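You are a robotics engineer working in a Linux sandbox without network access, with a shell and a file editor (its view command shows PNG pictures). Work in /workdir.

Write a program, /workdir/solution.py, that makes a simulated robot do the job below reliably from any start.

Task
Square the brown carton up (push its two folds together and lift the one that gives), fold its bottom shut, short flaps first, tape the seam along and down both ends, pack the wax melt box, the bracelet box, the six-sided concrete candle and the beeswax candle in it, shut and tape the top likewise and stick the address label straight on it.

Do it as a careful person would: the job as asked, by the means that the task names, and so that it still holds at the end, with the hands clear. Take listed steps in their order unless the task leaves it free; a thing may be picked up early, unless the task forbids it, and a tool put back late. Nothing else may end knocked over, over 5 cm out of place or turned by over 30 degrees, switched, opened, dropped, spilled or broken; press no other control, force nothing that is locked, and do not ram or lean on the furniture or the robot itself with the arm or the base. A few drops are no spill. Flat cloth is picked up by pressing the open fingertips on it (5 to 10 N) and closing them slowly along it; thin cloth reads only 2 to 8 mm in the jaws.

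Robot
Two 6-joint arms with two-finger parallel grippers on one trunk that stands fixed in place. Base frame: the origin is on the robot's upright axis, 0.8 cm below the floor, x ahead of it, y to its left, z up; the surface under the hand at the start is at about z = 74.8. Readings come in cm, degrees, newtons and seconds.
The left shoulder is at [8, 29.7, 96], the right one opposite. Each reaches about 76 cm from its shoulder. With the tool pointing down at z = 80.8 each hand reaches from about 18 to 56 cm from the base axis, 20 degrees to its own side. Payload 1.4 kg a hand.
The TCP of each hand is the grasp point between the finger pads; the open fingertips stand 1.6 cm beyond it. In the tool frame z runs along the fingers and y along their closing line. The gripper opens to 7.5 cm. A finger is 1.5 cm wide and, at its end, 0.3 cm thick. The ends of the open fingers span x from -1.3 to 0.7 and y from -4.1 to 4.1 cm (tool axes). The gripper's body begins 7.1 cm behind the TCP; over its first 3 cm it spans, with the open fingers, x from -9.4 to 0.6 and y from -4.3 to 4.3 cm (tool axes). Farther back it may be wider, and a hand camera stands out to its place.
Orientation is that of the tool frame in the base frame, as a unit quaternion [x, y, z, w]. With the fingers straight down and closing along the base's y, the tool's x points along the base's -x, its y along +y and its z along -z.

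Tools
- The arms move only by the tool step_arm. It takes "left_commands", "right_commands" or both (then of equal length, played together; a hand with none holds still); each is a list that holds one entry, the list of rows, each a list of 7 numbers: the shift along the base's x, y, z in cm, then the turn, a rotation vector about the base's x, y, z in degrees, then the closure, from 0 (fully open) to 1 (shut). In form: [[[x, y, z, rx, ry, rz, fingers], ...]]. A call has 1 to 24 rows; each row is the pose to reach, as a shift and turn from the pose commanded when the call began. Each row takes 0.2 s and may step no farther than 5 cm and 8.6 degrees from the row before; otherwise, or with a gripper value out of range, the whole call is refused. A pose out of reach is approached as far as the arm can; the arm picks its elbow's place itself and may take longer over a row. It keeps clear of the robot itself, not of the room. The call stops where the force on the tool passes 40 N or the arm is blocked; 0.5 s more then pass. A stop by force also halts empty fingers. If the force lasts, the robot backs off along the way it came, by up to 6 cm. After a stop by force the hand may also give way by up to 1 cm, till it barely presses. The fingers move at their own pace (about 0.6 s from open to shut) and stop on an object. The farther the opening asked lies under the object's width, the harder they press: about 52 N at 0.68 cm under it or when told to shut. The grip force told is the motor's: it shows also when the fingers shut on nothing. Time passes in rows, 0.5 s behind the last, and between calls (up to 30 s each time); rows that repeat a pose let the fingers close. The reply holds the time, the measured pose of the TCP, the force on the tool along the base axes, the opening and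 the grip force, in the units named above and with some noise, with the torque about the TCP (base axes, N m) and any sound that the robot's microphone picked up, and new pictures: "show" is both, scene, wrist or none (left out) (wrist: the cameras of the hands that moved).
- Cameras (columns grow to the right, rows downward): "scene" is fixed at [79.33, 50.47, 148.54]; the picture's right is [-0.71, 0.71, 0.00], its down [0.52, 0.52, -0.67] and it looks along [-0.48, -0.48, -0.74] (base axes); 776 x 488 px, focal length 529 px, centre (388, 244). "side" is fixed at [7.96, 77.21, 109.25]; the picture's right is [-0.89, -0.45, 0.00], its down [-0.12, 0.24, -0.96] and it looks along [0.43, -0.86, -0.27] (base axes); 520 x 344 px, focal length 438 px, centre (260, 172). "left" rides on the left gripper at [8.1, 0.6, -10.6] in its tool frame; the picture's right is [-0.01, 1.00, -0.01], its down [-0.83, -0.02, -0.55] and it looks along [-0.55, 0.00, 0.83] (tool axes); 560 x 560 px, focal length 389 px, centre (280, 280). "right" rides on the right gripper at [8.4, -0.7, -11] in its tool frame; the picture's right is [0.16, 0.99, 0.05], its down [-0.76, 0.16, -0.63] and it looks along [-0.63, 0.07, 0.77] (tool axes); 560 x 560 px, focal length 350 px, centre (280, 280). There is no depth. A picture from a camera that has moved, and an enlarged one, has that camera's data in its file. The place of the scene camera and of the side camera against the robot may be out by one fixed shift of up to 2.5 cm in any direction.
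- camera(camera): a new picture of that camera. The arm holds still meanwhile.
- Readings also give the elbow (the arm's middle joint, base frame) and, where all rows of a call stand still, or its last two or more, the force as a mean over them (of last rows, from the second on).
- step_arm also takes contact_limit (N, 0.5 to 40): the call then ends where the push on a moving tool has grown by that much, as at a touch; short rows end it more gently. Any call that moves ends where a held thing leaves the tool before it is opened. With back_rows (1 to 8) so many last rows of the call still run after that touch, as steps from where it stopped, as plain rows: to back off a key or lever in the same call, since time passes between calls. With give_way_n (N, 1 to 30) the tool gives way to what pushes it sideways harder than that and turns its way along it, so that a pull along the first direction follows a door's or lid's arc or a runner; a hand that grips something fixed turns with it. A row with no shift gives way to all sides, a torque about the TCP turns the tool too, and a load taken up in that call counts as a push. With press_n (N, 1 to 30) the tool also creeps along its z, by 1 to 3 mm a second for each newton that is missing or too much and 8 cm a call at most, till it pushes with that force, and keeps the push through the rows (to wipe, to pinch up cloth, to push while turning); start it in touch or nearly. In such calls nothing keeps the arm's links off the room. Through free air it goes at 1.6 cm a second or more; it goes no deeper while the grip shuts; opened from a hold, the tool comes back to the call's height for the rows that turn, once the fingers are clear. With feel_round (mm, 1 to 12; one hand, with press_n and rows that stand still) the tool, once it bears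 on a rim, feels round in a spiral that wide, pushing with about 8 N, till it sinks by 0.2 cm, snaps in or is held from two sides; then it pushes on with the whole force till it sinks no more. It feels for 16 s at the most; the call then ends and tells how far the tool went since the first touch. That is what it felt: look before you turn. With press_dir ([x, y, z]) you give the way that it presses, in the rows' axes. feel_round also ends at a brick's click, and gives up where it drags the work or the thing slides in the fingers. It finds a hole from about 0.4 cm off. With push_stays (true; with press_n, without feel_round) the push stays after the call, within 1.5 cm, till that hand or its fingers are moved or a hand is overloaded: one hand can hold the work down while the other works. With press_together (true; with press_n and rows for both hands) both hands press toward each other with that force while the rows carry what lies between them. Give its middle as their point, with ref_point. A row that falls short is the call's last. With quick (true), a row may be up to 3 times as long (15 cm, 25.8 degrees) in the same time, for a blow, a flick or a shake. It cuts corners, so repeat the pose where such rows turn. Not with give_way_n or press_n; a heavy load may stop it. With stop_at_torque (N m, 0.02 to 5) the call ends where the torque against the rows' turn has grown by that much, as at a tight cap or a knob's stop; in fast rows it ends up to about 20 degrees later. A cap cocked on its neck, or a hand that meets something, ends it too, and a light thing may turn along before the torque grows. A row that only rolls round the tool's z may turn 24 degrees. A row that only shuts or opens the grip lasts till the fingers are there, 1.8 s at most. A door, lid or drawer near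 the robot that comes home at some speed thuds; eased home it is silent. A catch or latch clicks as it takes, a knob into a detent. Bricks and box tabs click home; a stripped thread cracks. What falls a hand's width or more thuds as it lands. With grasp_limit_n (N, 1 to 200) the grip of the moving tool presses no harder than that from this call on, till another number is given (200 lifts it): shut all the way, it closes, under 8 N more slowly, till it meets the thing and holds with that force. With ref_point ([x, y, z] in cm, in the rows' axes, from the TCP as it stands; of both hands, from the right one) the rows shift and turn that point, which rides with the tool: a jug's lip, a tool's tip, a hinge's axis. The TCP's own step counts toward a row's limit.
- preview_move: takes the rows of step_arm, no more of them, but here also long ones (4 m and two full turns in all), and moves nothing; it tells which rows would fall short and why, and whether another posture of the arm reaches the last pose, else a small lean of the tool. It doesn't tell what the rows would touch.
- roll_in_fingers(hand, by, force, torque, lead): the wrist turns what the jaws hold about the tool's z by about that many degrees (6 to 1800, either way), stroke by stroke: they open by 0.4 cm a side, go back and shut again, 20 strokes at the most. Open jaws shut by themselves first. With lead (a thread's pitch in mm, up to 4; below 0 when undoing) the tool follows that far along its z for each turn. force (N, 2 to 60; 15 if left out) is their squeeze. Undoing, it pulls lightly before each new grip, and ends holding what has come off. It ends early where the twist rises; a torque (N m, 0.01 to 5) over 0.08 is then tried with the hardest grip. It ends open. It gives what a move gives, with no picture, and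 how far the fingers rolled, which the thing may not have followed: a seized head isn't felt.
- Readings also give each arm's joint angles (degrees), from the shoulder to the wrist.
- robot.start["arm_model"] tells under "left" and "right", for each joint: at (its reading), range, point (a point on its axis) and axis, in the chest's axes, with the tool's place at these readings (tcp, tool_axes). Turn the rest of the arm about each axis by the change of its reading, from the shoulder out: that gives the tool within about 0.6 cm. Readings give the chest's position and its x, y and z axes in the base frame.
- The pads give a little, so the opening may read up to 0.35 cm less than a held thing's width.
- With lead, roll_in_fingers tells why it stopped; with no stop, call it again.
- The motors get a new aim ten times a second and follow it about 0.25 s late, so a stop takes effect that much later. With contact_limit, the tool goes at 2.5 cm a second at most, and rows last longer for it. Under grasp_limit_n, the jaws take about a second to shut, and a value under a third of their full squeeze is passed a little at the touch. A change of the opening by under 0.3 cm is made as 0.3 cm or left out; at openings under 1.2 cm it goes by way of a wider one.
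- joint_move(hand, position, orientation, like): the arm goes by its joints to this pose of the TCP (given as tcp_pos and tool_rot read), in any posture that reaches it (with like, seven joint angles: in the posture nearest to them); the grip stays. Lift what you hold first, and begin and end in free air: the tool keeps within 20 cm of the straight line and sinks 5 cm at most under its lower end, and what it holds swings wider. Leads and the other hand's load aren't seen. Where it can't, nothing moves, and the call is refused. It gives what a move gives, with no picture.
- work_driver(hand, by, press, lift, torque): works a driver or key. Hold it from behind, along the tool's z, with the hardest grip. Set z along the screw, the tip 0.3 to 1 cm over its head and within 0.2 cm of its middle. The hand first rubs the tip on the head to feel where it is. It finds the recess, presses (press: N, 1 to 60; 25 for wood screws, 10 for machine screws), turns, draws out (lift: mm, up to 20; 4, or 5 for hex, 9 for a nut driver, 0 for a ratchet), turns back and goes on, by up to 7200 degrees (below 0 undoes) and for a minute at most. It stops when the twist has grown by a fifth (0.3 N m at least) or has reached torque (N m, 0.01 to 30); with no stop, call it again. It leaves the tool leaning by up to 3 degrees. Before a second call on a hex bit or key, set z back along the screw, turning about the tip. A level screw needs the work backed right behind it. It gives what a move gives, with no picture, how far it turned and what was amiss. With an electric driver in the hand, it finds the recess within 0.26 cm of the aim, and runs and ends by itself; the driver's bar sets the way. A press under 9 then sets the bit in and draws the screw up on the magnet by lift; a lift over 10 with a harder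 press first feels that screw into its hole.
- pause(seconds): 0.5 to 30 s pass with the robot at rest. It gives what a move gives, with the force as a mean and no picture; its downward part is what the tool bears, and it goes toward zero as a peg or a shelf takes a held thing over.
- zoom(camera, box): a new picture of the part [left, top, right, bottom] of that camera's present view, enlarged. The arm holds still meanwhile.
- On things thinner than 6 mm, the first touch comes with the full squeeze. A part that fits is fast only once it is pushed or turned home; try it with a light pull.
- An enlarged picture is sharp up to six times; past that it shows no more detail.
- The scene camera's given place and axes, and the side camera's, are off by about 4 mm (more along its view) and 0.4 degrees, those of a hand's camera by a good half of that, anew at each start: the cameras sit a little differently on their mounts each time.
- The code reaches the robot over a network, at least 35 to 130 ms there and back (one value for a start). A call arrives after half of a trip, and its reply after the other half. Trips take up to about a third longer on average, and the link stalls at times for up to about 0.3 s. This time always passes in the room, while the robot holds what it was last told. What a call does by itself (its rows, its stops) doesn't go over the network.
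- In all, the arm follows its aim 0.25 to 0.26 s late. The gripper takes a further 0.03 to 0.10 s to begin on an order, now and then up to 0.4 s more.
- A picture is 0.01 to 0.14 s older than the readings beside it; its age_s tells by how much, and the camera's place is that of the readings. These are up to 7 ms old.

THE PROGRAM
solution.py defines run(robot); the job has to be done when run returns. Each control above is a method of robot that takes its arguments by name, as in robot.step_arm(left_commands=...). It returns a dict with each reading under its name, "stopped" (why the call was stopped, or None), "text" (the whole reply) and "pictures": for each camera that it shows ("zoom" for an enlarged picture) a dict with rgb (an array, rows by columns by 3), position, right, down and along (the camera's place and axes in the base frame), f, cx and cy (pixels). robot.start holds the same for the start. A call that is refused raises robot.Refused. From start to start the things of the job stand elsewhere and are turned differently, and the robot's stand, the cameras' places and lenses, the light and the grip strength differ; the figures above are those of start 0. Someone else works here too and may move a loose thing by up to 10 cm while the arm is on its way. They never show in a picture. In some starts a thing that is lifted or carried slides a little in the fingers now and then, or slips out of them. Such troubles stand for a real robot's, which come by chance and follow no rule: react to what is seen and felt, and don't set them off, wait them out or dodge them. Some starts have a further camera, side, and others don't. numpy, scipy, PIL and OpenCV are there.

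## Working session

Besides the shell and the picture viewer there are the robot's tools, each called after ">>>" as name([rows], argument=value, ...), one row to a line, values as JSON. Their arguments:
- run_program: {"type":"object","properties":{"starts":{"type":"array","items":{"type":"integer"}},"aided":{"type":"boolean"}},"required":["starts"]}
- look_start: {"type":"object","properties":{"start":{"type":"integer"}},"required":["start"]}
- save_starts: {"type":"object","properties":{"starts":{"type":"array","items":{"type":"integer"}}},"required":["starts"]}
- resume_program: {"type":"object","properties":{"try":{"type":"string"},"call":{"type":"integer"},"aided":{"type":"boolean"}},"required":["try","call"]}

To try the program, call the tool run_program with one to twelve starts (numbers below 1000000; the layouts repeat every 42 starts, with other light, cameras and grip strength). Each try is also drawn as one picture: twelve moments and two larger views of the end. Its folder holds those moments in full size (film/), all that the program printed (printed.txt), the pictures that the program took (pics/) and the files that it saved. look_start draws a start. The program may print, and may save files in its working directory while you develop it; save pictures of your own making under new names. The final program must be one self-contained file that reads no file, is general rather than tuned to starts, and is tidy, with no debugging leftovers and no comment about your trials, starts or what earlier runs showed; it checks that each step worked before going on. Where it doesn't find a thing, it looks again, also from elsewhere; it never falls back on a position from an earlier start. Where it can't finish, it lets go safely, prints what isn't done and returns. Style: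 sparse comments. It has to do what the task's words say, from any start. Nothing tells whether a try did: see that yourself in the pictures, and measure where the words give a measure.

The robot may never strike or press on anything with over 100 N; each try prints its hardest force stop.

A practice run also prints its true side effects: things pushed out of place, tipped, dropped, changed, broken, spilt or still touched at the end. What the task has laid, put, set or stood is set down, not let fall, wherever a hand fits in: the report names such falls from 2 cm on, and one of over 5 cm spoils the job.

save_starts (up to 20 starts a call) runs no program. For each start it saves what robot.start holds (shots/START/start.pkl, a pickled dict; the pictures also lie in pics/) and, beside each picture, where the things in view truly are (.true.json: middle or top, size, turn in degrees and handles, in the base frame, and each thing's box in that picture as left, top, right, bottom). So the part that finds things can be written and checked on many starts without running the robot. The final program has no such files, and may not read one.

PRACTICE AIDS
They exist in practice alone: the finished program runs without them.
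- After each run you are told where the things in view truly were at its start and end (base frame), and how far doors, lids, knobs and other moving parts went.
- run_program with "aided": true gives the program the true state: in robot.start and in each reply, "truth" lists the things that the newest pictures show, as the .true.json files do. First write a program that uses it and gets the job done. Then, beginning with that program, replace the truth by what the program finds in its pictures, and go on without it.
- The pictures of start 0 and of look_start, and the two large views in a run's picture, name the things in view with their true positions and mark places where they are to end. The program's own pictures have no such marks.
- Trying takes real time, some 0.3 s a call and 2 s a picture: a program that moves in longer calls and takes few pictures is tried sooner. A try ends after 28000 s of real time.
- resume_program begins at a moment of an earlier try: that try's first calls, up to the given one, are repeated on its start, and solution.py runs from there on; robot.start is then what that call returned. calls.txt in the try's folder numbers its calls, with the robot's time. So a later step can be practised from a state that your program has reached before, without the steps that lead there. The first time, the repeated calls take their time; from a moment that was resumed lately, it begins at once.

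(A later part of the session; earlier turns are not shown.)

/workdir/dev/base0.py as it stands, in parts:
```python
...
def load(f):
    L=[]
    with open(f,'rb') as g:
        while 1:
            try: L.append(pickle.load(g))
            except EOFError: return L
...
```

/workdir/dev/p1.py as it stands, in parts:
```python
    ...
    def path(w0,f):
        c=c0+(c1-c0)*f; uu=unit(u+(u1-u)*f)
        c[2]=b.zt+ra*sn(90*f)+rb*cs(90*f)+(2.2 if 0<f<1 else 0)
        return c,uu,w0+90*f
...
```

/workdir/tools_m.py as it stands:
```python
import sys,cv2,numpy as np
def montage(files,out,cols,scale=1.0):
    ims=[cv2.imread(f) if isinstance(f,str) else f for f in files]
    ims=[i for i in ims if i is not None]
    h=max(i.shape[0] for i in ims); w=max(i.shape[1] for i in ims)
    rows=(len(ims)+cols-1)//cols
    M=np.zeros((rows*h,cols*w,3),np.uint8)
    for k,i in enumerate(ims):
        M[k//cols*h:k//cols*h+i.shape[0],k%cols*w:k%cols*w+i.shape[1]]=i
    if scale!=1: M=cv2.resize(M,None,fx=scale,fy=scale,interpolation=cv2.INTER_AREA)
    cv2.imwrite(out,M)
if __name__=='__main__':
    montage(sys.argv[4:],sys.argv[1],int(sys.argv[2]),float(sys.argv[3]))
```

>>> run_program(starts=[1,3,7,8,12,19], aided=true)

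```text
start 1: the program ran to its end; ended at 115 s after 64 calls; force stops 0; side effects: none; picture: runs/054_start1/film.png
truly, at the start (base frame, cm): brown carton middle [39.3, 11.7, 73.7], turned -92.0 degrees; wax melt box middle [46.1, 38.5, 74.8], turned -168.0 degrees; brown carton inside top [34.6, 11.9, 81.4], turned -92.0 degrees; bracelet box middle [60.2, 24.2, 75.0], turned -57.0 degrees; six-sided concrete candle middle [31.4, 34.4, 75.5], turned -82.0 degrees; beeswax candle middle [35.9, 46.3, 77.1], turned -26.0 degrees; address label middle [39.1, -45.5, 81.0], turned -99.0 degrees; brown carton back bottom flap middle [29.5, -2.9, 74.6], turned to 0.0 degrees (shut 90.0, open 0.0); brown carton right bottom flap middle [29.8, -6.0, 74.0], turned to -0.0 degrees (shut 90.0, open 0.0); brown carton back wall middle [38.6, -3.3, 74.6], turned to 178.0 degrees (shut 90.0, open 0.0); brown carton front bottom flap middle [30.2, 12.0, 73.7], turned to 0.0 degrees (shut 90.0, open 0.0); brown carton left bottom flap middle [30.7, 15.0, 74.3], turned to 0.0 degrees (shut 90.0, open 0.0); brown carton left wall middle [39.4, 14.7, 74.3], turned to 2.0 degrees (shut 90.0, open 0.0); brown carton back top flap middle [47.8, -3.7, 74.6], turned to 0.0 degrees (shut 90.0, open 0.0); brown carton right top flap middle [47.2, -6.7, 74.0], turned to -0.0 degrees (shut 90.0, open 0.0); brown carton front top flap middle [48.4, 11.3, 73.7], turned to 0.0 degrees (shut 90.0, open 0.0)
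truly, at the end (base frame, cm): brown carton middle [39.3, 11.7, 73.7], turned -92.0 degrees; wax melt box middle [46.1, 38.5, 74.8], turned -168.0 degrees; brown carton inside top [34.6, 11.9, 81.4], turned -92.0 degrees; bracelet box middle [60.2, 24.2, 75.0], turned -57.0 degrees; six-sided concrete candle middle [31.4, 34.4, 75.5], turned -82.0 degrees; beeswax candle middle [35.9, 46.3, 77.1], turned -26.0 degrees; address label middle [39.1, -45.5, 81.0], turned -99.0 degrees; label feeder middle [41.7, -46.0, 77.3], turned -99.0 degrees; red tape gun middle [34.0, -28.3, 76.4], turned 31.0 degrees; brown carton left bottom flap middle [30.7, 15.0, 74.3], turned to 0.0 degrees (shut 90.0, open 0.0); brown carton left wall middle [39.4, 14.7, 74.3], turned to 2.0 degrees (shut 90.0, open 0.0); brown carton front bottom flap middle [30.2, 12.0, 73.7], turned to 0.0 degrees (shut 90.0, open 0.0); brown carton left top flap middle [48.1, 14.3, 74.3], turned to 0.0 degrees (shut 90.0, open 0.0)
truly, parts that move: brown carton back bottom flap turns from 90 (shut) to 0 (open) degrees: 0 at the start, 0 to 0 on the way, 0 at the end; brown carton right bottom flap turns from 90 (shut) to 0 (open) degrees: -0 at the start, -0 to -0 on the way, -0 at the end; brown carton back wall turns from 90 (shut) to 0 (open) degrees: 178 at the start, 178 to 178 on the way, 178 at the end; brown carton front bottom flap turns from 90 (shut) to 0 (open) degrees: 0 at the start, 0 to 0 on the way, 0 at the end; brown carton left bottom flap turns from 90 (shut) to 0 (open) degrees: 0 at the start, 0 to 0 on the way, 0 at the end; brown carton left wall turns from 90 (shut) to 0 (open) degrees: 2 at the start, 2 to 2 on the way, 2 at the end; brown carton back top flap turns from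 90 (shut) to 0 (open) degrees: 0 at the start, 0 to 0 on the way, 0 at the end; brown carton right top flap turns from 90 (shut) to 0 (open) degrees: -0 at the start, -0 to -0 on the way, -0 at the end
54 !! right hand out of reach, approached as far as the arm can row 17 (row 17: the arm would meet the robot's body; short by 0.3 cm and 3.0 degrees)
STOPPED None
56 !! right hand out of reach, approached as far as the arm can row 1 (row 1: the arm would meet the robot's body; short by 0.6 cm and 4.0 degrees)
STOPPED None

start 3: the program ran to its end; ended at 116 s after 63 calls; force stops 0; side effects: none; picture: runs/054_start3/film.png
truly, at the start (base frame, cm): brown carton middle [47.7, -0.6, 75.1], turned -71.0 degrees; wax melt box middle [69.7, 29.7, 76.1], turned -103.0 degrees; brown carton inside top [43.3, -2.1, 82.8], turned -71.0 degrees; bracelet box middle [57.2, 24.9, 76.3], turned -77.0 degrees; six-sided concrete candle middle [45.3, 20.7, 77.1], turned 20.0 degrees; beeswax candle middle [41.3, 43.5, 78.8], turned 4.0 degrees; address label middle [72.1, -48.9, 82.4], turned -95.0 degrees; brown carton left bottom flap middle [38.5, -0.5, 75.8], turned to 0.0 degrees (shut 90.0, open 0.0); brown carton front bottom flap middle [39.1, -3.5, 75.1], turned to 0.0 degrees (shut 90.0, open 0.0); brown carton back bottom flap middle [43.9, -17.7, 76.0], turned to 0.3 degrees (shut 90.0, open 0.0); brown carton left wall middle [46.8, 2.3, 75.8], turned to 2.0 degrees (shut 90.0, open 0.0); brown carton right bottom flap middle [45.2, -20.4, 75.3], turned to -0.0 degrees (shut 90.0, open 0.0); brown carton left top flap middle [55.1, 5.1, 75.8], turned to 0.0 degrees (shut 90.0, open 0.0); brown carton back wall middle [52.5, -14.8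, 76.0], turned to 178.0 degrees (shut 90.0, open 0.0); brown carton front top flap middle [56.4, 2.4, 75.1], turned to 0.0 degrees (shut 90.0, open 0.0); brown carton back top flap middle [61.2, -11.8, 76.0], turned to 0.0 degrees (shut 90.0, open 0.0)
truly, at the end (base frame, cm): brown carton middle [47.7, -0.6, 75.1], turned -71.0 degrees; wax melt box middle [69.7, 29.7, 76.1], turned -103.0 degrees; brown carton inside top [43.3, -2.1, 82.8], turned -71.0 degrees; bracelet box middle [57.2, 24.9, 76.3], turned -77.0 degrees; six-sided concrete candle middle [45.3, 20.7, 77.1], turned 20.0 degrees; beeswax candle middle [41.3, 43.5, 78.8], turned 4.0 degrees; address label middle [72.1, -48.9, 82.4], turned -95.0 degrees; red tape gun middle [52.8, -31.4, 77.8], turned -51.0 degrees; brown carton right bottom flap middle [45.2, -20.4, 75.3], turned to -0.0 degrees (shut 90.0, open 0.0); brown carton back bottom flap middle [43.9, -17.7, 76.0], turned to 0.3 degrees (shut 90.0, open 0.0)
truly, parts that move: brown carton left bottom flap turns from 90 (shut) to 0 (open) degrees: 0 at the start, 0 to 0 on the way, 0 at the end; brown carton front bottom flap turns from 90 (shut) to 0 (open) degrees: 0 at the start, 0 to 0 on the way, 0 at the end; brown carton back bottom flap turns from 90 (shut) to 0 (open) degrees: 0.3 at the start, 0.3 to 0.3 on the way, 0.3 at the end; brown carton left wall turns from 90 (shut) to 0 (open) degrees: 2 at the start, 2 to 2 on the way, 2 at the end; brown carton right bottom flap turns from 90 (shut) to 0 (open) degrees: -0 at the start, -0 to -0 on the way, -0 at the end; brown carton left top flap turns from 90 (shut) to 0 (open) degrees: 0 at the start, 0 to 0 on the way, 0 at the end; brown carton back wall turns from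 90 (shut) to 0 (open) degrees: 178 at the start, 178 to 178 on the way, 178 at the end; brown carton front top flap turns from 90 (shut) to 0 (open) degrees: 0 at the start, 0 to 0 on the way, 0 at the end

start 7: the program ran to its end; ended at 104 s after 61 calls; force stops 0; side effects: none; picture: runs/054_start7/film.png
truly, at the start (base frame, cm): wax melt box middle [49.4, 15.3, 74.8], turned -158.0 degrees; brown carton inside top [36.6, -6.2, 81.3], turned -97.0 degrees; bracelet box middle [58.8, 25.4, 75.0], turned -169.0 degrees; six-sided concrete candle middle [41.3, 35.5, 75.6], turned 102.0 degrees; beeswax candle middle [34.5, 12.2, 77.2], turned 71.0 degrees; address label middle [30.6, -59.2, 81.0], turned -122.0 degrees; brown carton back bottom flap middle [30.3, -20.6, 74.6], turned to 0.0 degrees (shut 90.0, open 0.0); brown carton right bottom flap middle [30.3, -23.6, 73.9], turned to -0.0 degrees (shut 90.0, open 0.0); brown carton front bottom flap middle [32.2, -5.7, 73.7], turned to 0.0 degrees (shut 90.0, open 0.0); brown carton back wall middle [39.3, -21.7, 74.6], turned to 178.0 degrees (shut 90.0, open 0.0); brown carton left bottom flap middle [33.0, -2.8, 74.3], turned to 0.0 degrees (shut 90.0, open 0.0); brown carton right wall middle [39.0, -24.7, 73.9], turned to 2.0 degrees (shut 90.0, open 0.0); brown carton left wall middle [41.6, -3.9, 74.3], turned to 2.0 degrees (shut 90.0, open 0.0); brown carton back top flap middle [48.4, -22.9, 74.6], turned to 0.0 degrees (shut 90.0, open 0.0); brown carton front top flap middle [50.3, -8.0, 73.7], turned to 0.0 degrees (shut 90.0, open 0.0); brown carton left top flap middle [50.3, -5.0, 74.3], turned to 0.0 degrees (shut 90.0, open 0.0)
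truly, at the end (base frame, cm): brown carton middle [41.2, -6.8, 73.7], turned -97.0 degrees; wax melt box middle [49.4, 15.3, 74.8], turned -158.0 degrees; brown carton inside top [36.6, -6.2, 81.3], turned -97.0 degrees; bracelet box middle [58.8, 25.4, 75.0], turned -169.0 degrees; six-sided concrete candle middle [41.3, 35.5, 75.6], turned 102.0 degrees; beeswax candle middle [34.5, 12.2, 77.2], turned 71.0 degrees; address label middle [30.6, -59.2, 81.0], turned -122.0 degrees; label feeder middle [32.8, -60.6, 77.2], turned -122.0 degrees; red tape gun middle [43.2, -40.4, 76.4], turned -13.0 degrees; brown carton right bottom flap middle [30.3, -23.6, 73.9], turned to -0.0 degrees (shut 90.0, open 0.0); brown carton right wall middle [39.0, -24.7, 73.9], turned to 2.0 degrees (shut 90.0, open 0.0); brown carton back bottom flap middle [30.3, -20.6, 74.6], turned to 0.0 degrees (shut 90.0, open 0.0); brown carton back wall middle [39.3, -21.7, 74.6], turned to 178.0 degrees (shut 90.0, open 0.0); brown carton right top flap middle [47.6, -25.8, 73.9], turned to -0.0 degrees (shut 90.0, open 0.0); brown carton back top flap middle [48.4, -22.9, 74.6], turned to 0.0 degrees (shut 90.0, open 0.0)
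truly, parts that move: brown carton back bottom flap turns from 90 (shut) to 0 (open) degrees: 0 at the start, 0 to 0 on the way, 0 at the end; brown carton right bottom flap turns from 90 (shut) to 0 (open) degrees: -0 at the start, -0 to -0 on the way, -0 at the end; brown carton front bottom flap turns from 90 (shut) to 0 (open) degrees: 0 at the start, 0 to 0 on the way, 0 at the end; brown carton back wall turns from 90 (shut) to 0 (open) degrees: 178 at the start, 178 to 178 on the way, 178 at the end; brown carton left bottom flap turns from 90 (shut) to 0 (open) degrees: 0 at the start, 0 to 0 on the way, 0 at the end; brown carton right wall turns from 90 (shut) to 0 (open) degrees: 2 at the start, 2 to 2 on the way, 2 at the end; brown carton left wall turns from 90 (shut) to 0 (open) degrees: 2 at the start, 2 to 2 on the way, 2 at the end; brown carton back top flap turns from 90 (shut) to 0 (open) degrees: 0 at the start, 0 to 0 on the way, 0 at the end

start 8: the program ran to its end; ended at 114 s after 63 calls; force stops 0; side effects: none; picture: runs/054_start8/film.png
truly, at the start (base frame, cm): brown carton middle [48.3, 11.8, 75.0], turned -90.0 degrees; wax melt box middle [50.5, 42.8, 76.1], turned -143.0 degrees; brown carton inside top [43.5, 11.7, 82.7], turned -90.0 degrees; bracelet box middle [42.1, 31.2, 76.3], turned 163.0 degrees; six-sided concrete candle middle [53.7, 30.1, 77.1], turned 91.0 degrees; beeswax candle middle [26.6, 33.5, 78.9], turned 109.0 degrees; address label middle [56.5, -45.3, 82.3], turned -107.0 degrees; brown carton back bottom flap middle [39.2, -3.3, 75.9], turned to 0.0 degrees (shut 90.0, open 0.0); brown carton right bottom flap middle [39.5, -6.3, 75.3], turned to -0.0 degrees (shut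 90.0, open 0.0); brown carton left bottom flap middle [39.5, 14.8, 75.7], turned to 0.0 degrees (shut 90.0, open 0.0); brown carton front bottom flap middle [39.1, 11.7, 75.0], turned to 0.0 degrees (shut 90.0, open 0.0); brown carton back wall middle [48.3, -3.2, 75.9], turned to 178.0 degrees (shut 90.0, open 0.0); brown carton right wall middle [48.3, -6.3, 75.3], turned to 2.0 degrees (shut 90.0, open 0.0); brown carton left wall middle [48.3, 14.8, 75.7], turned to 2.0 degrees (shut 90.0, open 0.0); brown carton left top flap middle [57.0, 14.8, 75.7], turned to 0.0 degrees (shut 90.0, open 0.0); brown carton back top flap middle [57.4, -3.2, 75.9], turned to 0.0 degrees (shut 90.0, open 0.0)
truly, at the end (base frame, cm): brown carton middle [48.3, 11.8, 75.0], turned -90.0 degrees; wax melt box middle [50.5, 42.8, 76.1], turned -143.0 degrees; brown carton inside top [43.5, 11.7, 82.7], turned -90.0 degrees; bracelet box middle [42.1, 31.2, 76.3], turned 163.0 degrees; six-sided concrete candle middle [53.7, 30.1, 77.1], turned 91.0 degrees; beeswax candle middle [26.6, 33.5, 78.9], turned 109.0 degrees; address label middle [56.5, -45.3, 82.3], turned -107.0 degrees; label feeder middle [59.0, -46.1, 78.6], turned -107.0 degrees; brown carton left bottom flap middle [39.5, 14.8, 75.7], turned to 0.0 degrees (shut 90.0, open 0.0); red tape gun middle [49.9, -22.8, 77.7], turned 5.0 degrees; brown carton front bottom flap middle [39.1, 11.7, 75.0], turned to 0.0 degrees (shut 90.0, open 0.0); brown carton left wall middle [48.3, 14.8, 75.7], turned to 2.0 degrees (shut 90.0, open 0.0)
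truly, parts that move: brown carton back bottom flap turns from 90 (shut) to 0 (open) degrees: 0 at the start, 0 to 0 on the way, 0 at the end; brown carton right bottom flap turns from 90 (shut) to 0 (open) degrees: -0 at the start, -0 to -0 on the way, -0 at the end; brown carton left bottom flap turns from 90 (shut) to 0 (open) degrees: 0 at the start, 0 to 0 on the way, 0 at the end; brown carton front bottom flap turns from 90 (shut) to 0 (open) degrees: 0 at the start, 0 to 0 on the way, 0 at the end; brown carton back wall turns from 90 (shut) to 0 (open) degrees: 178 at the start, 178 to 178 on the way, 178 at the end; brown carton right wall turns from 90 (shut) to 0 (open) degrees: 2 at the start, 2 to 2 on the way, 2 at the end; brown carton left wall turns from 90 (shut) to 0 (open) degrees: 2 at the start, 2 to 2 on the way, 2 at the end; brown carton left top flap turns from 90 (shut) to 0 (open) degrees: 0 at the start, 0 to 0 on the way, 0 at the end

start 12: the program ran to its end; ended at 112 s after 61 calls; force stops 0; side effects: none; picture: runs/054_start12/film.png
truly, at the start (base frame, cm): brown carton middle [50.4, 17.7, 74.2], turned -124.0 degrees; wax melt box middle [55.1, 44.9, 75.3], turned -83.0 degrees; brown carton inside top [46.5, 20.3, 81.8], turned -124.0 degrees; bracelet box middle [67.8, 42.5, 75.5], turned -145.0 degrees; six-sided concrete candle middle [68.4, 34.1, 76.1], turned 65.0 degrees; beeswax candle middle [48.0, 52.2, 77.8], turned -32.0 degrees; address label middle [51.3, -36.8, 81.5], turned -96.0 degrees; brown carton right bottom flap middle [33.1, 7.5, 74.4], turned to -0.0 degrees (shut 90.0, open 0.0); brown carton back bottom flap middle [34.5, 10.3, 75.1], turned to 0.0 degrees (shut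 90.0, open 0.0); brown carton right wall middle [40.4, 2.7, 74.4], turned to 2.0 degrees (shut 90.0, open 0.0); brown carton back wall middle [42.1, 5.2, 75.1], turned to 178.0 degrees (shut 90.0, open 0.0); brown carton left bottom flap middle [44.8, 25.0, 74.8], turned to 0.0 degrees (shut 90.0, open 0.0); brown carton right top flap middle [47.7, -2.2, 74.4], turned to -0.0 degrees (shut 90.0, open 0.0); brown carton front bottom flap middle [42.8, 22.7, 74.2], turned to 0.0 degrees (shut 90.0, open 0.0); brown carton back top flap middle [49.7, 0.1, 75.1], turned to 0.0 degrees (shut 90.0, open 0.0); red tape gun middle [45.5, -20.4, 76.9], turned 5.0 degrees
truly, at the end (base frame, cm): brown carton middle [50.4, 17.7, 74.2], turned -124.0 degrees; wax melt box middle [55.1, 44.9, 75.3], turned -83.0 degrees; brown carton inside top [46.5, 20.3, 81.8], turned -124.0 degrees; bracelet box middle [67.8, 42.5, 75.5], turned -145.0 degrees; six-sided concrete candle middle [68.4, 34.1, 76.1], turned 65.0 degrees; beeswax candle middle [48.0, 52.2, 77.8], turned -32.0 degrees; address label middle [51.3, -36.8, 81.5], turned -96.0 degrees; label feeder middle [53.8, -37.0, 77.7], turned -96.0 degrees; brown carton left bottom flap middle [44.8, 25.0, 74.8], turned to 0.0 degrees (shut 90.0, open 0.0); brown carton front bottom flap middle [42.8, 22.7, 74.2], turned to 0.0 degrees (shut 90.0, open 0.0); red tape gun middle [45.5, -20.4, 76.9], turned 5.0 degrees; brown carton left wall middle [52.1, 20.2, 74.8], turned to 2.0 degrees (shut 90.0, open 0.0); brown carton back bottom flap middle [34.5, 10.3, 75.1], turned to 0.0 degrees (shut 90.0, open 0.0)
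truly, parts that move: brown carton right bottom flap turns from 90 (shut) to 0 (open) degrees: -0 at the start, -0 to -0 on the way, -0 at the end; brown carton back bottom flap turns from 90 (shut) to 0 (open) degrees: 0 at the start, 0 to 0 on the way, 0 at the end; brown carton right wall turns from 90 (shut) to 0 (open) degrees: 2 at the start, 2 to 2 on the way, 2 at the end; brown carton back wall turns from 90 (shut) to 0 (open) degrees: 178 at the start, 178 to 178 on the way, 178 at the end; brown carton left bottom flap turns from 90 (shut) to 0 (open) degrees: 0 at the start, 0 to 0 on the way, 0 at the end; brown carton right top flap turns from 90 (shut) to 0 (open) degrees: -0 at the start, -0 to -0 on the way, -0 at the end; brown carton front bottom flap turns from 90 (shut) to 0 (open) degrees: 0 at the start, 0 to 0 on the way, 0 at the end; brown carton back top flap turns from 90 (shut) to 0 (open) degrees: 0 at the start, 0 to 0 on the way, 0 at the end

start 19: the program ran to its end; ended at 115 s after 63 calls; force stops 0; side effects: none; picture: runs/054_start19/film.png
truly, at the start (base frame, cm): brown carton middle [44.2, 4.5, 74.1], turned -123.0 degrees; wax melt box middle [28.5, 17.3, 75.3], turned -85.0 degrees; brown carton inside top [40.3, 7.1, 81.8], turned -123.0 degrees; bracelet box middle [53.0, 20.1, 75.5], turned 68.0 degrees; six-sided concrete candle middle [33.0, 28.1, 76.1], turned -147.0 degrees; beeswax candle middle [50.0, 39.4, 77.7], turned -52.0 degrees; address label middle [39.3, -56.9, 81.4], turned -54.0 degrees; brown carton back bottom flap middle [28.5, -3.2, 75.0], turned to 0.0 degrees (shut 90.0, open 0.0); brown carton right bottom flap middle [27.2, -5.9, 74.4], turned to -0.0 degrees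 (shut 90.0, open 0.0); brown carton back wall middle [36.2, -8.1, 75.0], turned to 178.0 degrees (shut 90.0, open 0.0); brown carton right wall middle [34.5, -10.7, 74.4], turned to 2.0 degrees (shut 90.0, open 0.0); brown carton front bottom flap middle [36.5, 9.4, 74.1], turned to 0.0 degrees (shut 90.0, open 0.0); brown carton back top flap middle [43.9, -13.0, 75.0], turned to 0.0 degrees (shut 90.0, open 0.0); brown carton right top flap middle [41.9, -15.3, 74.4], turned to -0.0 degrees (shut 90.0, open 0.0); brown carton left bottom flap middle [38.5, 11.8, 74.8], turned to 0.0 degrees (shut 90.0, open 0.0); brown carton left wall middle [45.9, 7.1, 74.8], turned to 2.0 degrees (shut 90.0, open 0.0)
truly, at the end (base frame, cm): brown carton middle [44.2, 4.5, 74.1], turned -123.0 degrees; wax melt box middle [28.5, 17.3, 75.3], turned -85.0 degrees; brown carton inside top [40.3, 7.1, 81.8], turned -123.0 degrees; bracelet box middle [53.0, 20.1, 75.5], turned 68.0 degrees; six-sided concrete candle middle [33.0, 28.1, 76.1], turned -147.0 degrees; beeswax candle middle [50.0, 39.4, 77.7], turned -52.0 degrees; address label middle [39.3, -56.9, 81.4], turned -54.0 degrees; label feeder middle [41.4, -55.3, 77.7], turned -54.0 degrees; red tape gun middle [49.8, -32.8, 76.8], turned 3.0 degrees; brown carton right top flap middle [41.9, -15.3, 74.4], turned to -0.0 degrees (shut 90.0, open 0.0); brown carton right wall middle [34.5, -10.7, 74.4], turned to 2.0 degrees (shut 90.0, open 0.0); brown carton back top flap middle [43.9, -13.0, 75.0], turned to 0.0 degrees (shut 90.0, open 0.0); brown carton left bottom flap middle [38.5, 11.8, 74.8], turned to 0.0 degrees (shut 90.0, open 0.0); brown carton back wall middle [36.2, -8.1, 75.0], turned to 178.0 degrees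 (shut 90.0, open 0.0)
truly, parts that move: brown carton back bottom flap turns from 90 (shut) to 0 (open) degrees: 0 at the start, 0 to 0 on the way, 0 at the end; brown carton right bottom flap turns from 90 (shut) to 0 (open) degrees: -0 at the start, -0 to -0 on the way, -0 at the end; brown carton back wall turns from 90 (shut) to 0 (open) degrees: 178 at the start, 178 to 178 on the way, 178 at the end; brown carton right wall turns from 90 (shut) to 0 (open) degrees: 2 at the start, 2 to 2 on the way, 2 at the end; brown carton front bottom flap turns from 90 (shut) to 0 (open) degrees: 0 at the start, 0 to 0 on the way, 0 at the end; brown carton back top flap turns from 90 (shut) to 0 (open) degrees: 0 at the start, 0 to 0 on the way, 0 at the end; brown carton right top flap turns from 90 (shut) to 0 (open) degrees: -0 at the start, -0 to -0 on the way, -0 at the end; brown carton left bottom flap turns from 90 (shut) to 0 (open) degrees: 0 at the start, 0 to 0 on the way, 0 at the end
52 !! right hand out of reach, approached as far as the arm can row 9 (row 9: the arm would meet the robot's body; short by 0.4 cm and 5.0 degrees)
STOPPED None
```

```bash
cd /workdir; ls runs | tail -7; df -h /workdir | tail -1
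```

```text
053_start0
054_start1
054_start12
054_start19
054_start3
054_start7
054_start8
/dev/vda        252G  2.2G   80G   3% /
```

```bash
cd /workdir && python3 - <<'E'
import cv2,pickle,numpy as np
from tools_m import montage
D,T,st=pickle.load(open('runs/054_start12/cal.pkl','rb'))
ims=[]
for i,(c,p,r) in enumerate(D):
    im=cv2.convertScaleAbs(p['rgb'][...,::-1],alpha=1.4); cv2.putText(im,f'{i}{c}',(5,35),0,1.3,(0,255,255),3); ims.append(im)
montage(ims[:5]+ims[8:27:2][:7],'view/a.png',4,0.6)
print([k for k in D[10][2]]); print(D[10][2]['left_joint angles'],D[10][2]['left_tcp_pos'],D[10][2]['left_tool_rot'])
E
```

```text
['stopped', 'time_s', 'left_tcp_pos', 'left_tool_rot', 'left_contact_force', 'left_torque', 'left_grip_width', 'left_grip_force', 'left_joint angles', 'left_elbow', 'right_tcp_pos', 'right_tool_rot', 'right_contact_force', 'right_torque', 'right_grip_width', 'right_grip_force', 'right_joint angles', 'right_elbow', 'chest position', 'chest axes', 'truth', 'arm_model', "left joints allow a turn about the tool's z of", "right joints allow a turn about the tool's z of", 'left_mean force', 'right_mean force']
[51.6, -42.7, 0.0, 117.9, 76.5, 114.6, -47.4] [22.22, 25.42, 107.39] [0.687, 0.655, 0.197, 0.245]
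```

View /workdir/view/a.png

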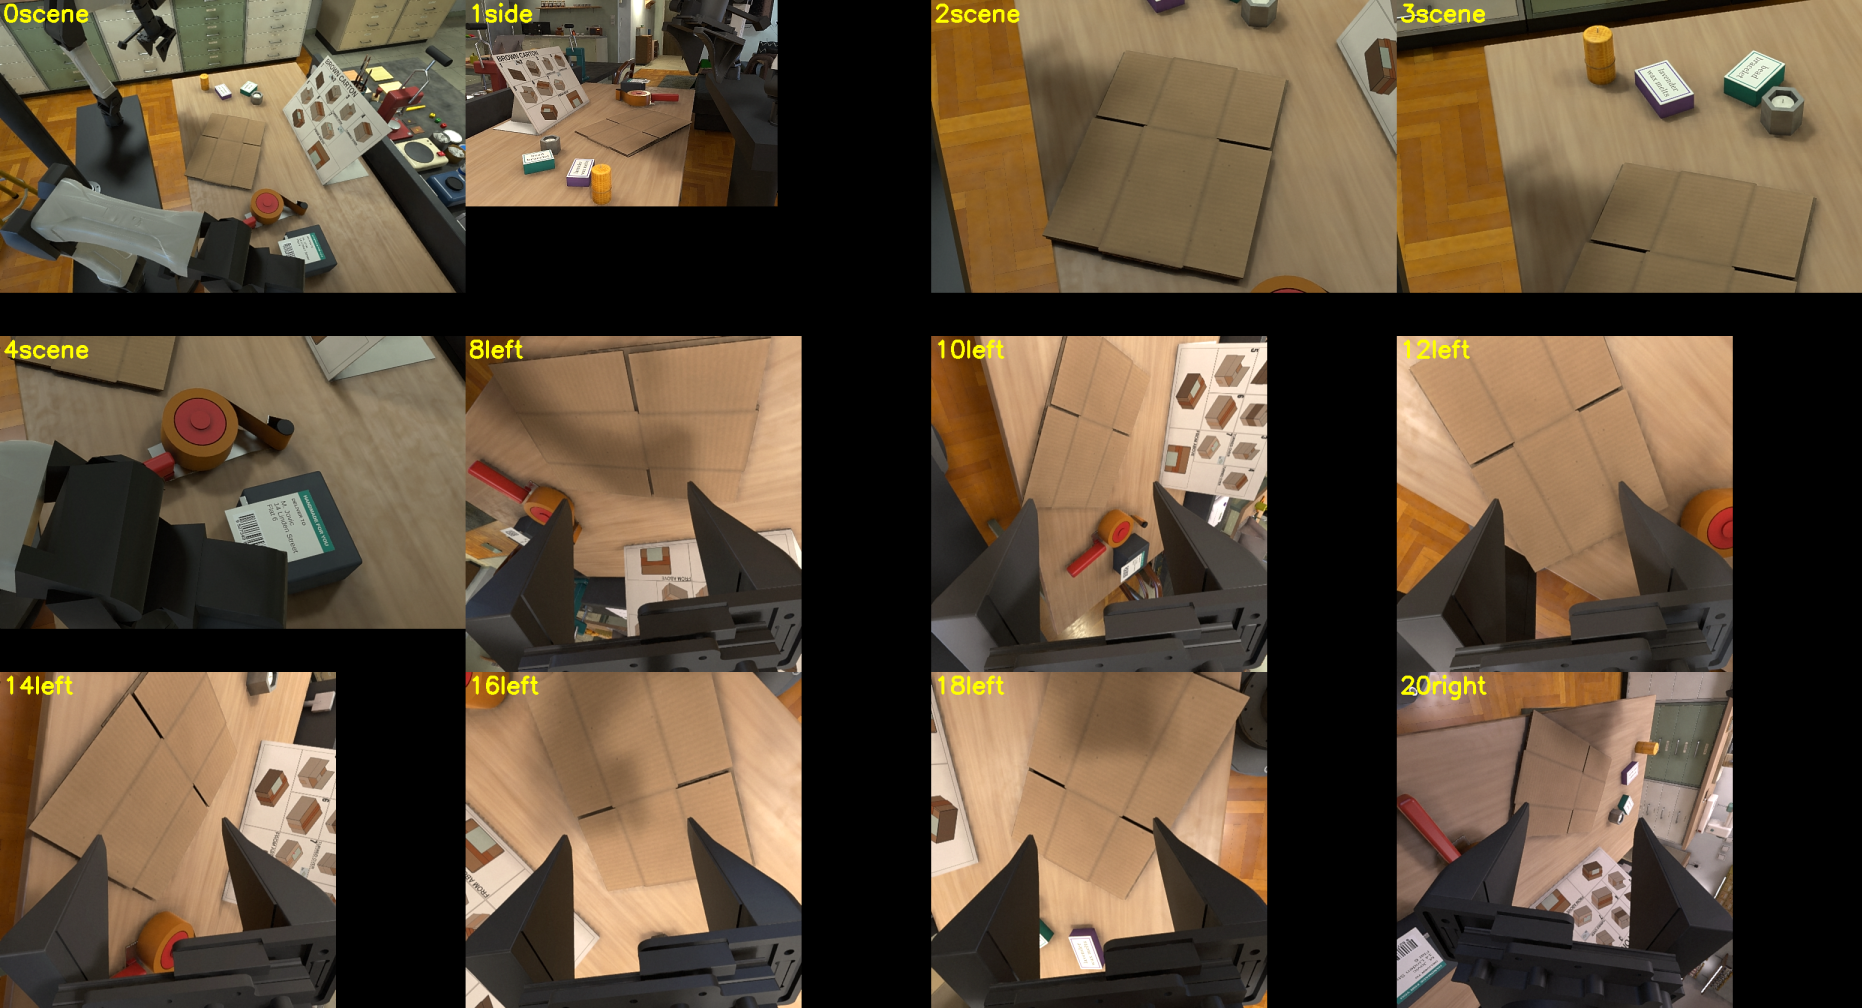

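```bash
mkdir -p /workdir/src && cd /workdir && cat > src/a_geo.py <<'E'
"""Sets up, packs, tapes and labels a folding carton with two arms. Units: cm, degrees, N."""
import cv2
import numpy as np
from scipy.spatial.transform import Rotation

X, Y, Z = np.eye(3)
HANDS = ('left', 'right')
SIDE = {'left': 1, 'right': -1}
norm = np.linalg.norm


class Failed(Exception):
    """A step did not work out."""


# ---------------------------------------------------------------- geometry

def vec(*values):
    return np.array(values if len(values) > 1 else values[0], float)


def unit(v):
    return v / norm(v, axis=-1, keepdims=True)


def dot(a, b):
    return (a * b).sum(-1)


def cos(angle):
    return np.cos(np.radians(angle))


def sin(angle):
    return np.sin(np.radians(angle))


def wrap(angle, period=360):
    return (angle + period / 2) % period - period / 2


def toward(angle):
    return np.stack([cos(angle), sin(angle), 0 * cos(angle)], -1)


def heading(v):
    return np.degrees(np.arctan2(v[..., 1], v[..., 0]))


def turn(rotvec):
    return Rotation.from_rotvec(rotvec, degrees=True).as_matrix()


def turn_of(R):
    return Rotation.from_matrix(R).as_rotvec(degrees=True)


def frame(z, y):
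    z = unit(z)
    y = unit(y - z * (y @ z))
    return np.column_stack([np.cross(y, z), y, z])


def leaning(tilt, direction, roll=None):
    """Fingers down, then swung by tilt toward direction; the camera trails the roll heading."""
    roll = direction if roll is None else roll
    return turn(tilt * toward(direction - 90)) @ turn(roll * Z) @ frame(-Z, Y)


# ---------------------------------------------------------------- arm model

TIP = 1.6
UPPER_ARM, FOREARM, FOREARM_BEND = 26.4, np.hypot(24.5, 6), np.degrees(np.arctan2(6, 24.5))
JOINT_LOW, JOINT_HIGH = vec(-145, -60, 5, -85, 5, -115), vec(170, 115, 153, 85, 175, 115)
JOINT_STIFFNESS = vec(280, 200, 200, 14, 14, 11) * np.radians(100)


def shoulder(hand):
    return vec(6, 30 * SIDE[hand], 96)


def inverse(hand, p, R):
    """Joint angles for one or many poses, and how far they stay from the limits."""
    side = SIDE[hand]
    x, y, z = R[..., 0], R[..., 1], R[..., 2]
    wrist = p - 4.4 * x - 16.63 * z - shoulder(hand)
    swing = heading(wrist)
    out, across = toward(swing), toward(swing + 90)
    pitch = (np.degrees(np.arctan2(dot(z, out), z[..., 2])) + 45) % 360 - 45
    up = np.cross(sin(pitch)[..., None] * out + cos(pitch)[..., None] * Z, across)
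    reach, rise = dot(wrist, out) - 2 - 7.4 * sin(pitch), wrist[..., 2] - 7.4 * cos(pitch)
    span = np.hypot(reach, rise)
    bend = (span ** 2 - UPPER_ARM ** 2 - FOREARM ** 2) / (2 * UPPER_ARM * FOREARM)
    bend = np.degrees(np.arccos(np.clip(bend, -1, 1)))
    lift = np.degrees(np.arctan2(reach, rise) - np.arctan2(FOREARM * sin(bend), UPPER_ARM + FOREARM * cos(bend)))
    elbow = bend + FOREARM_BEND
    q = np.stack([-side * swing, lift, elbow, pitch - lift - elbow,
                  90 + side * np.degrees(np.arcsin(np.clip(dot(z, across), -1, 1))),
                  -side * np.degrees(np.arctan2(dot(y, up), -dot(x, up)))], -1)
    stretch = bend - 15 - 10 * np.maximum(0, span - UPPER_ARM - FOREARM)
    return q, np.minimum(np.minimum(q - JOINT_LOW, JOINT_HIGH - q).min(-1), stretch)


def chain(hand, q):
    """A point on each joint's axis followed by the TCP, the axes, and the tool's orientation."""
    side = SIDE[hand]
    points = shoulder(hand) + vec([0, 0, 0], [2, 0, 0], [2, 0, 26.4], [26.5, 0, 32.4], [33.9, 0, 32.4],
                                  [37.4, 0, 32.4], [50.53, 0, 28])
    axes = vec(-side * Z, Y, Y, Y, side * Z, -side * X)
    R = frame(X, Y)
    for i, angle in enumerate(q - vec(0, 0, 90, 0, 90, 0)):
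        M = turn(angle * axes[i])
        points[i + 1:] = (points[i + 1:] - points[i]) @ M.T + points[i]
        axes[i + 1:] = axes[i + 1:] @ M.T
        R = M @ R
    return points, axes, R


def forward(hand, q):
    points, _, R = chain(hand, q)
    return points[6], R


def hand_balls(opening):
    """Spheres (x, y, z, radius) in the tool frame that cover the fingers, body and camera."""
    balls = [(x, side * (opening / 2 + r), z, r)
             for side in (-1, 1)
             for z, back, r in ((1.2, -1.1, .3), (0, -2.1, .5), (-1.5, -3, .75), (-3, -4.4, 1), (-4.6, -7, 1.15))
             for x in np.linspace(back, .6 - r, 2 + int(-back / 2))]
    balls += [(x, y, -6.7, 1.5) for x in (-8.4, -5.9, -3.4, -.9)
              for y in np.linspace(-1, 1, 4) * max(2.7, opening / 2 + 1.2)]
    balls += [(-4.4, 0, z, 2.9) for z in (-10, -13, -16, -19)]
    balls += [(x, 0, -12, .6) for x in (0, 2, 4, 6)] + [(8.5, 0, -11.5, 1.9)]
    return vec(balls)


def arm_balls(hand, p, R, opening):
    """Centres and radii of spheres covering the hand and arm, for one or many poses."""
    local = hand_balls(opening)
    q = inverse(hand, p, R)[0]
    out = toward(-SIDE[hand] * q[..., 0])

    def along(pitch):
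        return sin(pitch)[..., None] * out + cos(pitch)[..., None] * Z

    wrist = p - 4.4 * R[..., 0] - 16.63 * R[..., 2]
    pitch = q[..., 1:4].sum(-1)
    root = shoulder(hand) + 2 * out
    elbow = root + UPPER_ARM * along(q[..., 1])
    knuckle = wrist - 7.4 * along(pitch)
    links = [wrist + 4.5 * along(pitch - 90)]
    links += [knuckle + (elbow - knuckle) * f for f in np.linspace(0, 1, 7)]
    links += [elbow + (root - elbow) * f for f in np.linspace(.16, 1, 6)]
    centres = p[..., None, :] + np.einsum('...ij,kj->...ki', R, local[:, :3])
    return np.concatenate([centres, np.stack(links, -2)], -2), np.r_[local[:, 3], [4.4] * len(links)]
E
cat > /tmp/ov.py <<'E'
exec(open('/workdir/src/a_geo.py').read())
import pickle,sys
sys.path.insert(0,'/workdir')
from tools_m import montage
ims=[]
for s,idx in ((12,(0,1,8,20)),(1,(0,1,8,22)),(3,(0,)),(19,(0,))):
  D,T,st=pickle.load(open(f'/workdir/runs/054_start{s}/cal.pkl','rb'))
  for i in idx:
    c,p,r=D[i]; im=cv2.convertScaleAbs(p['rgb'][...,::-1],alpha=2.0)
    M=np.column_stack([p['right'],p['down'],p['along']])
    for h in HANDS:
        P,rad=arm_balls(h,vec(r[h+'_tcp_pos']),Rotation.from_quat(r[h+'_tool_rot']).as_matrix(),r[h+'_grip_width'])
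        for d,k in zip((P-p['position'])@M,rad):
            if d[2]>k+1: cv2.circle(im,(int(p['cx']+p['f']*d[0]/d[2]),int(p['cy']+p['f']*d[1]/d[2])),int(p['f']*k/d[2]),(0,255,0),1)
    ims.append(im)
montage(ims,'/workdir/view/a.png',4,.6)
E
python3 /tmp/ov.py
```

```text
(no output)
```

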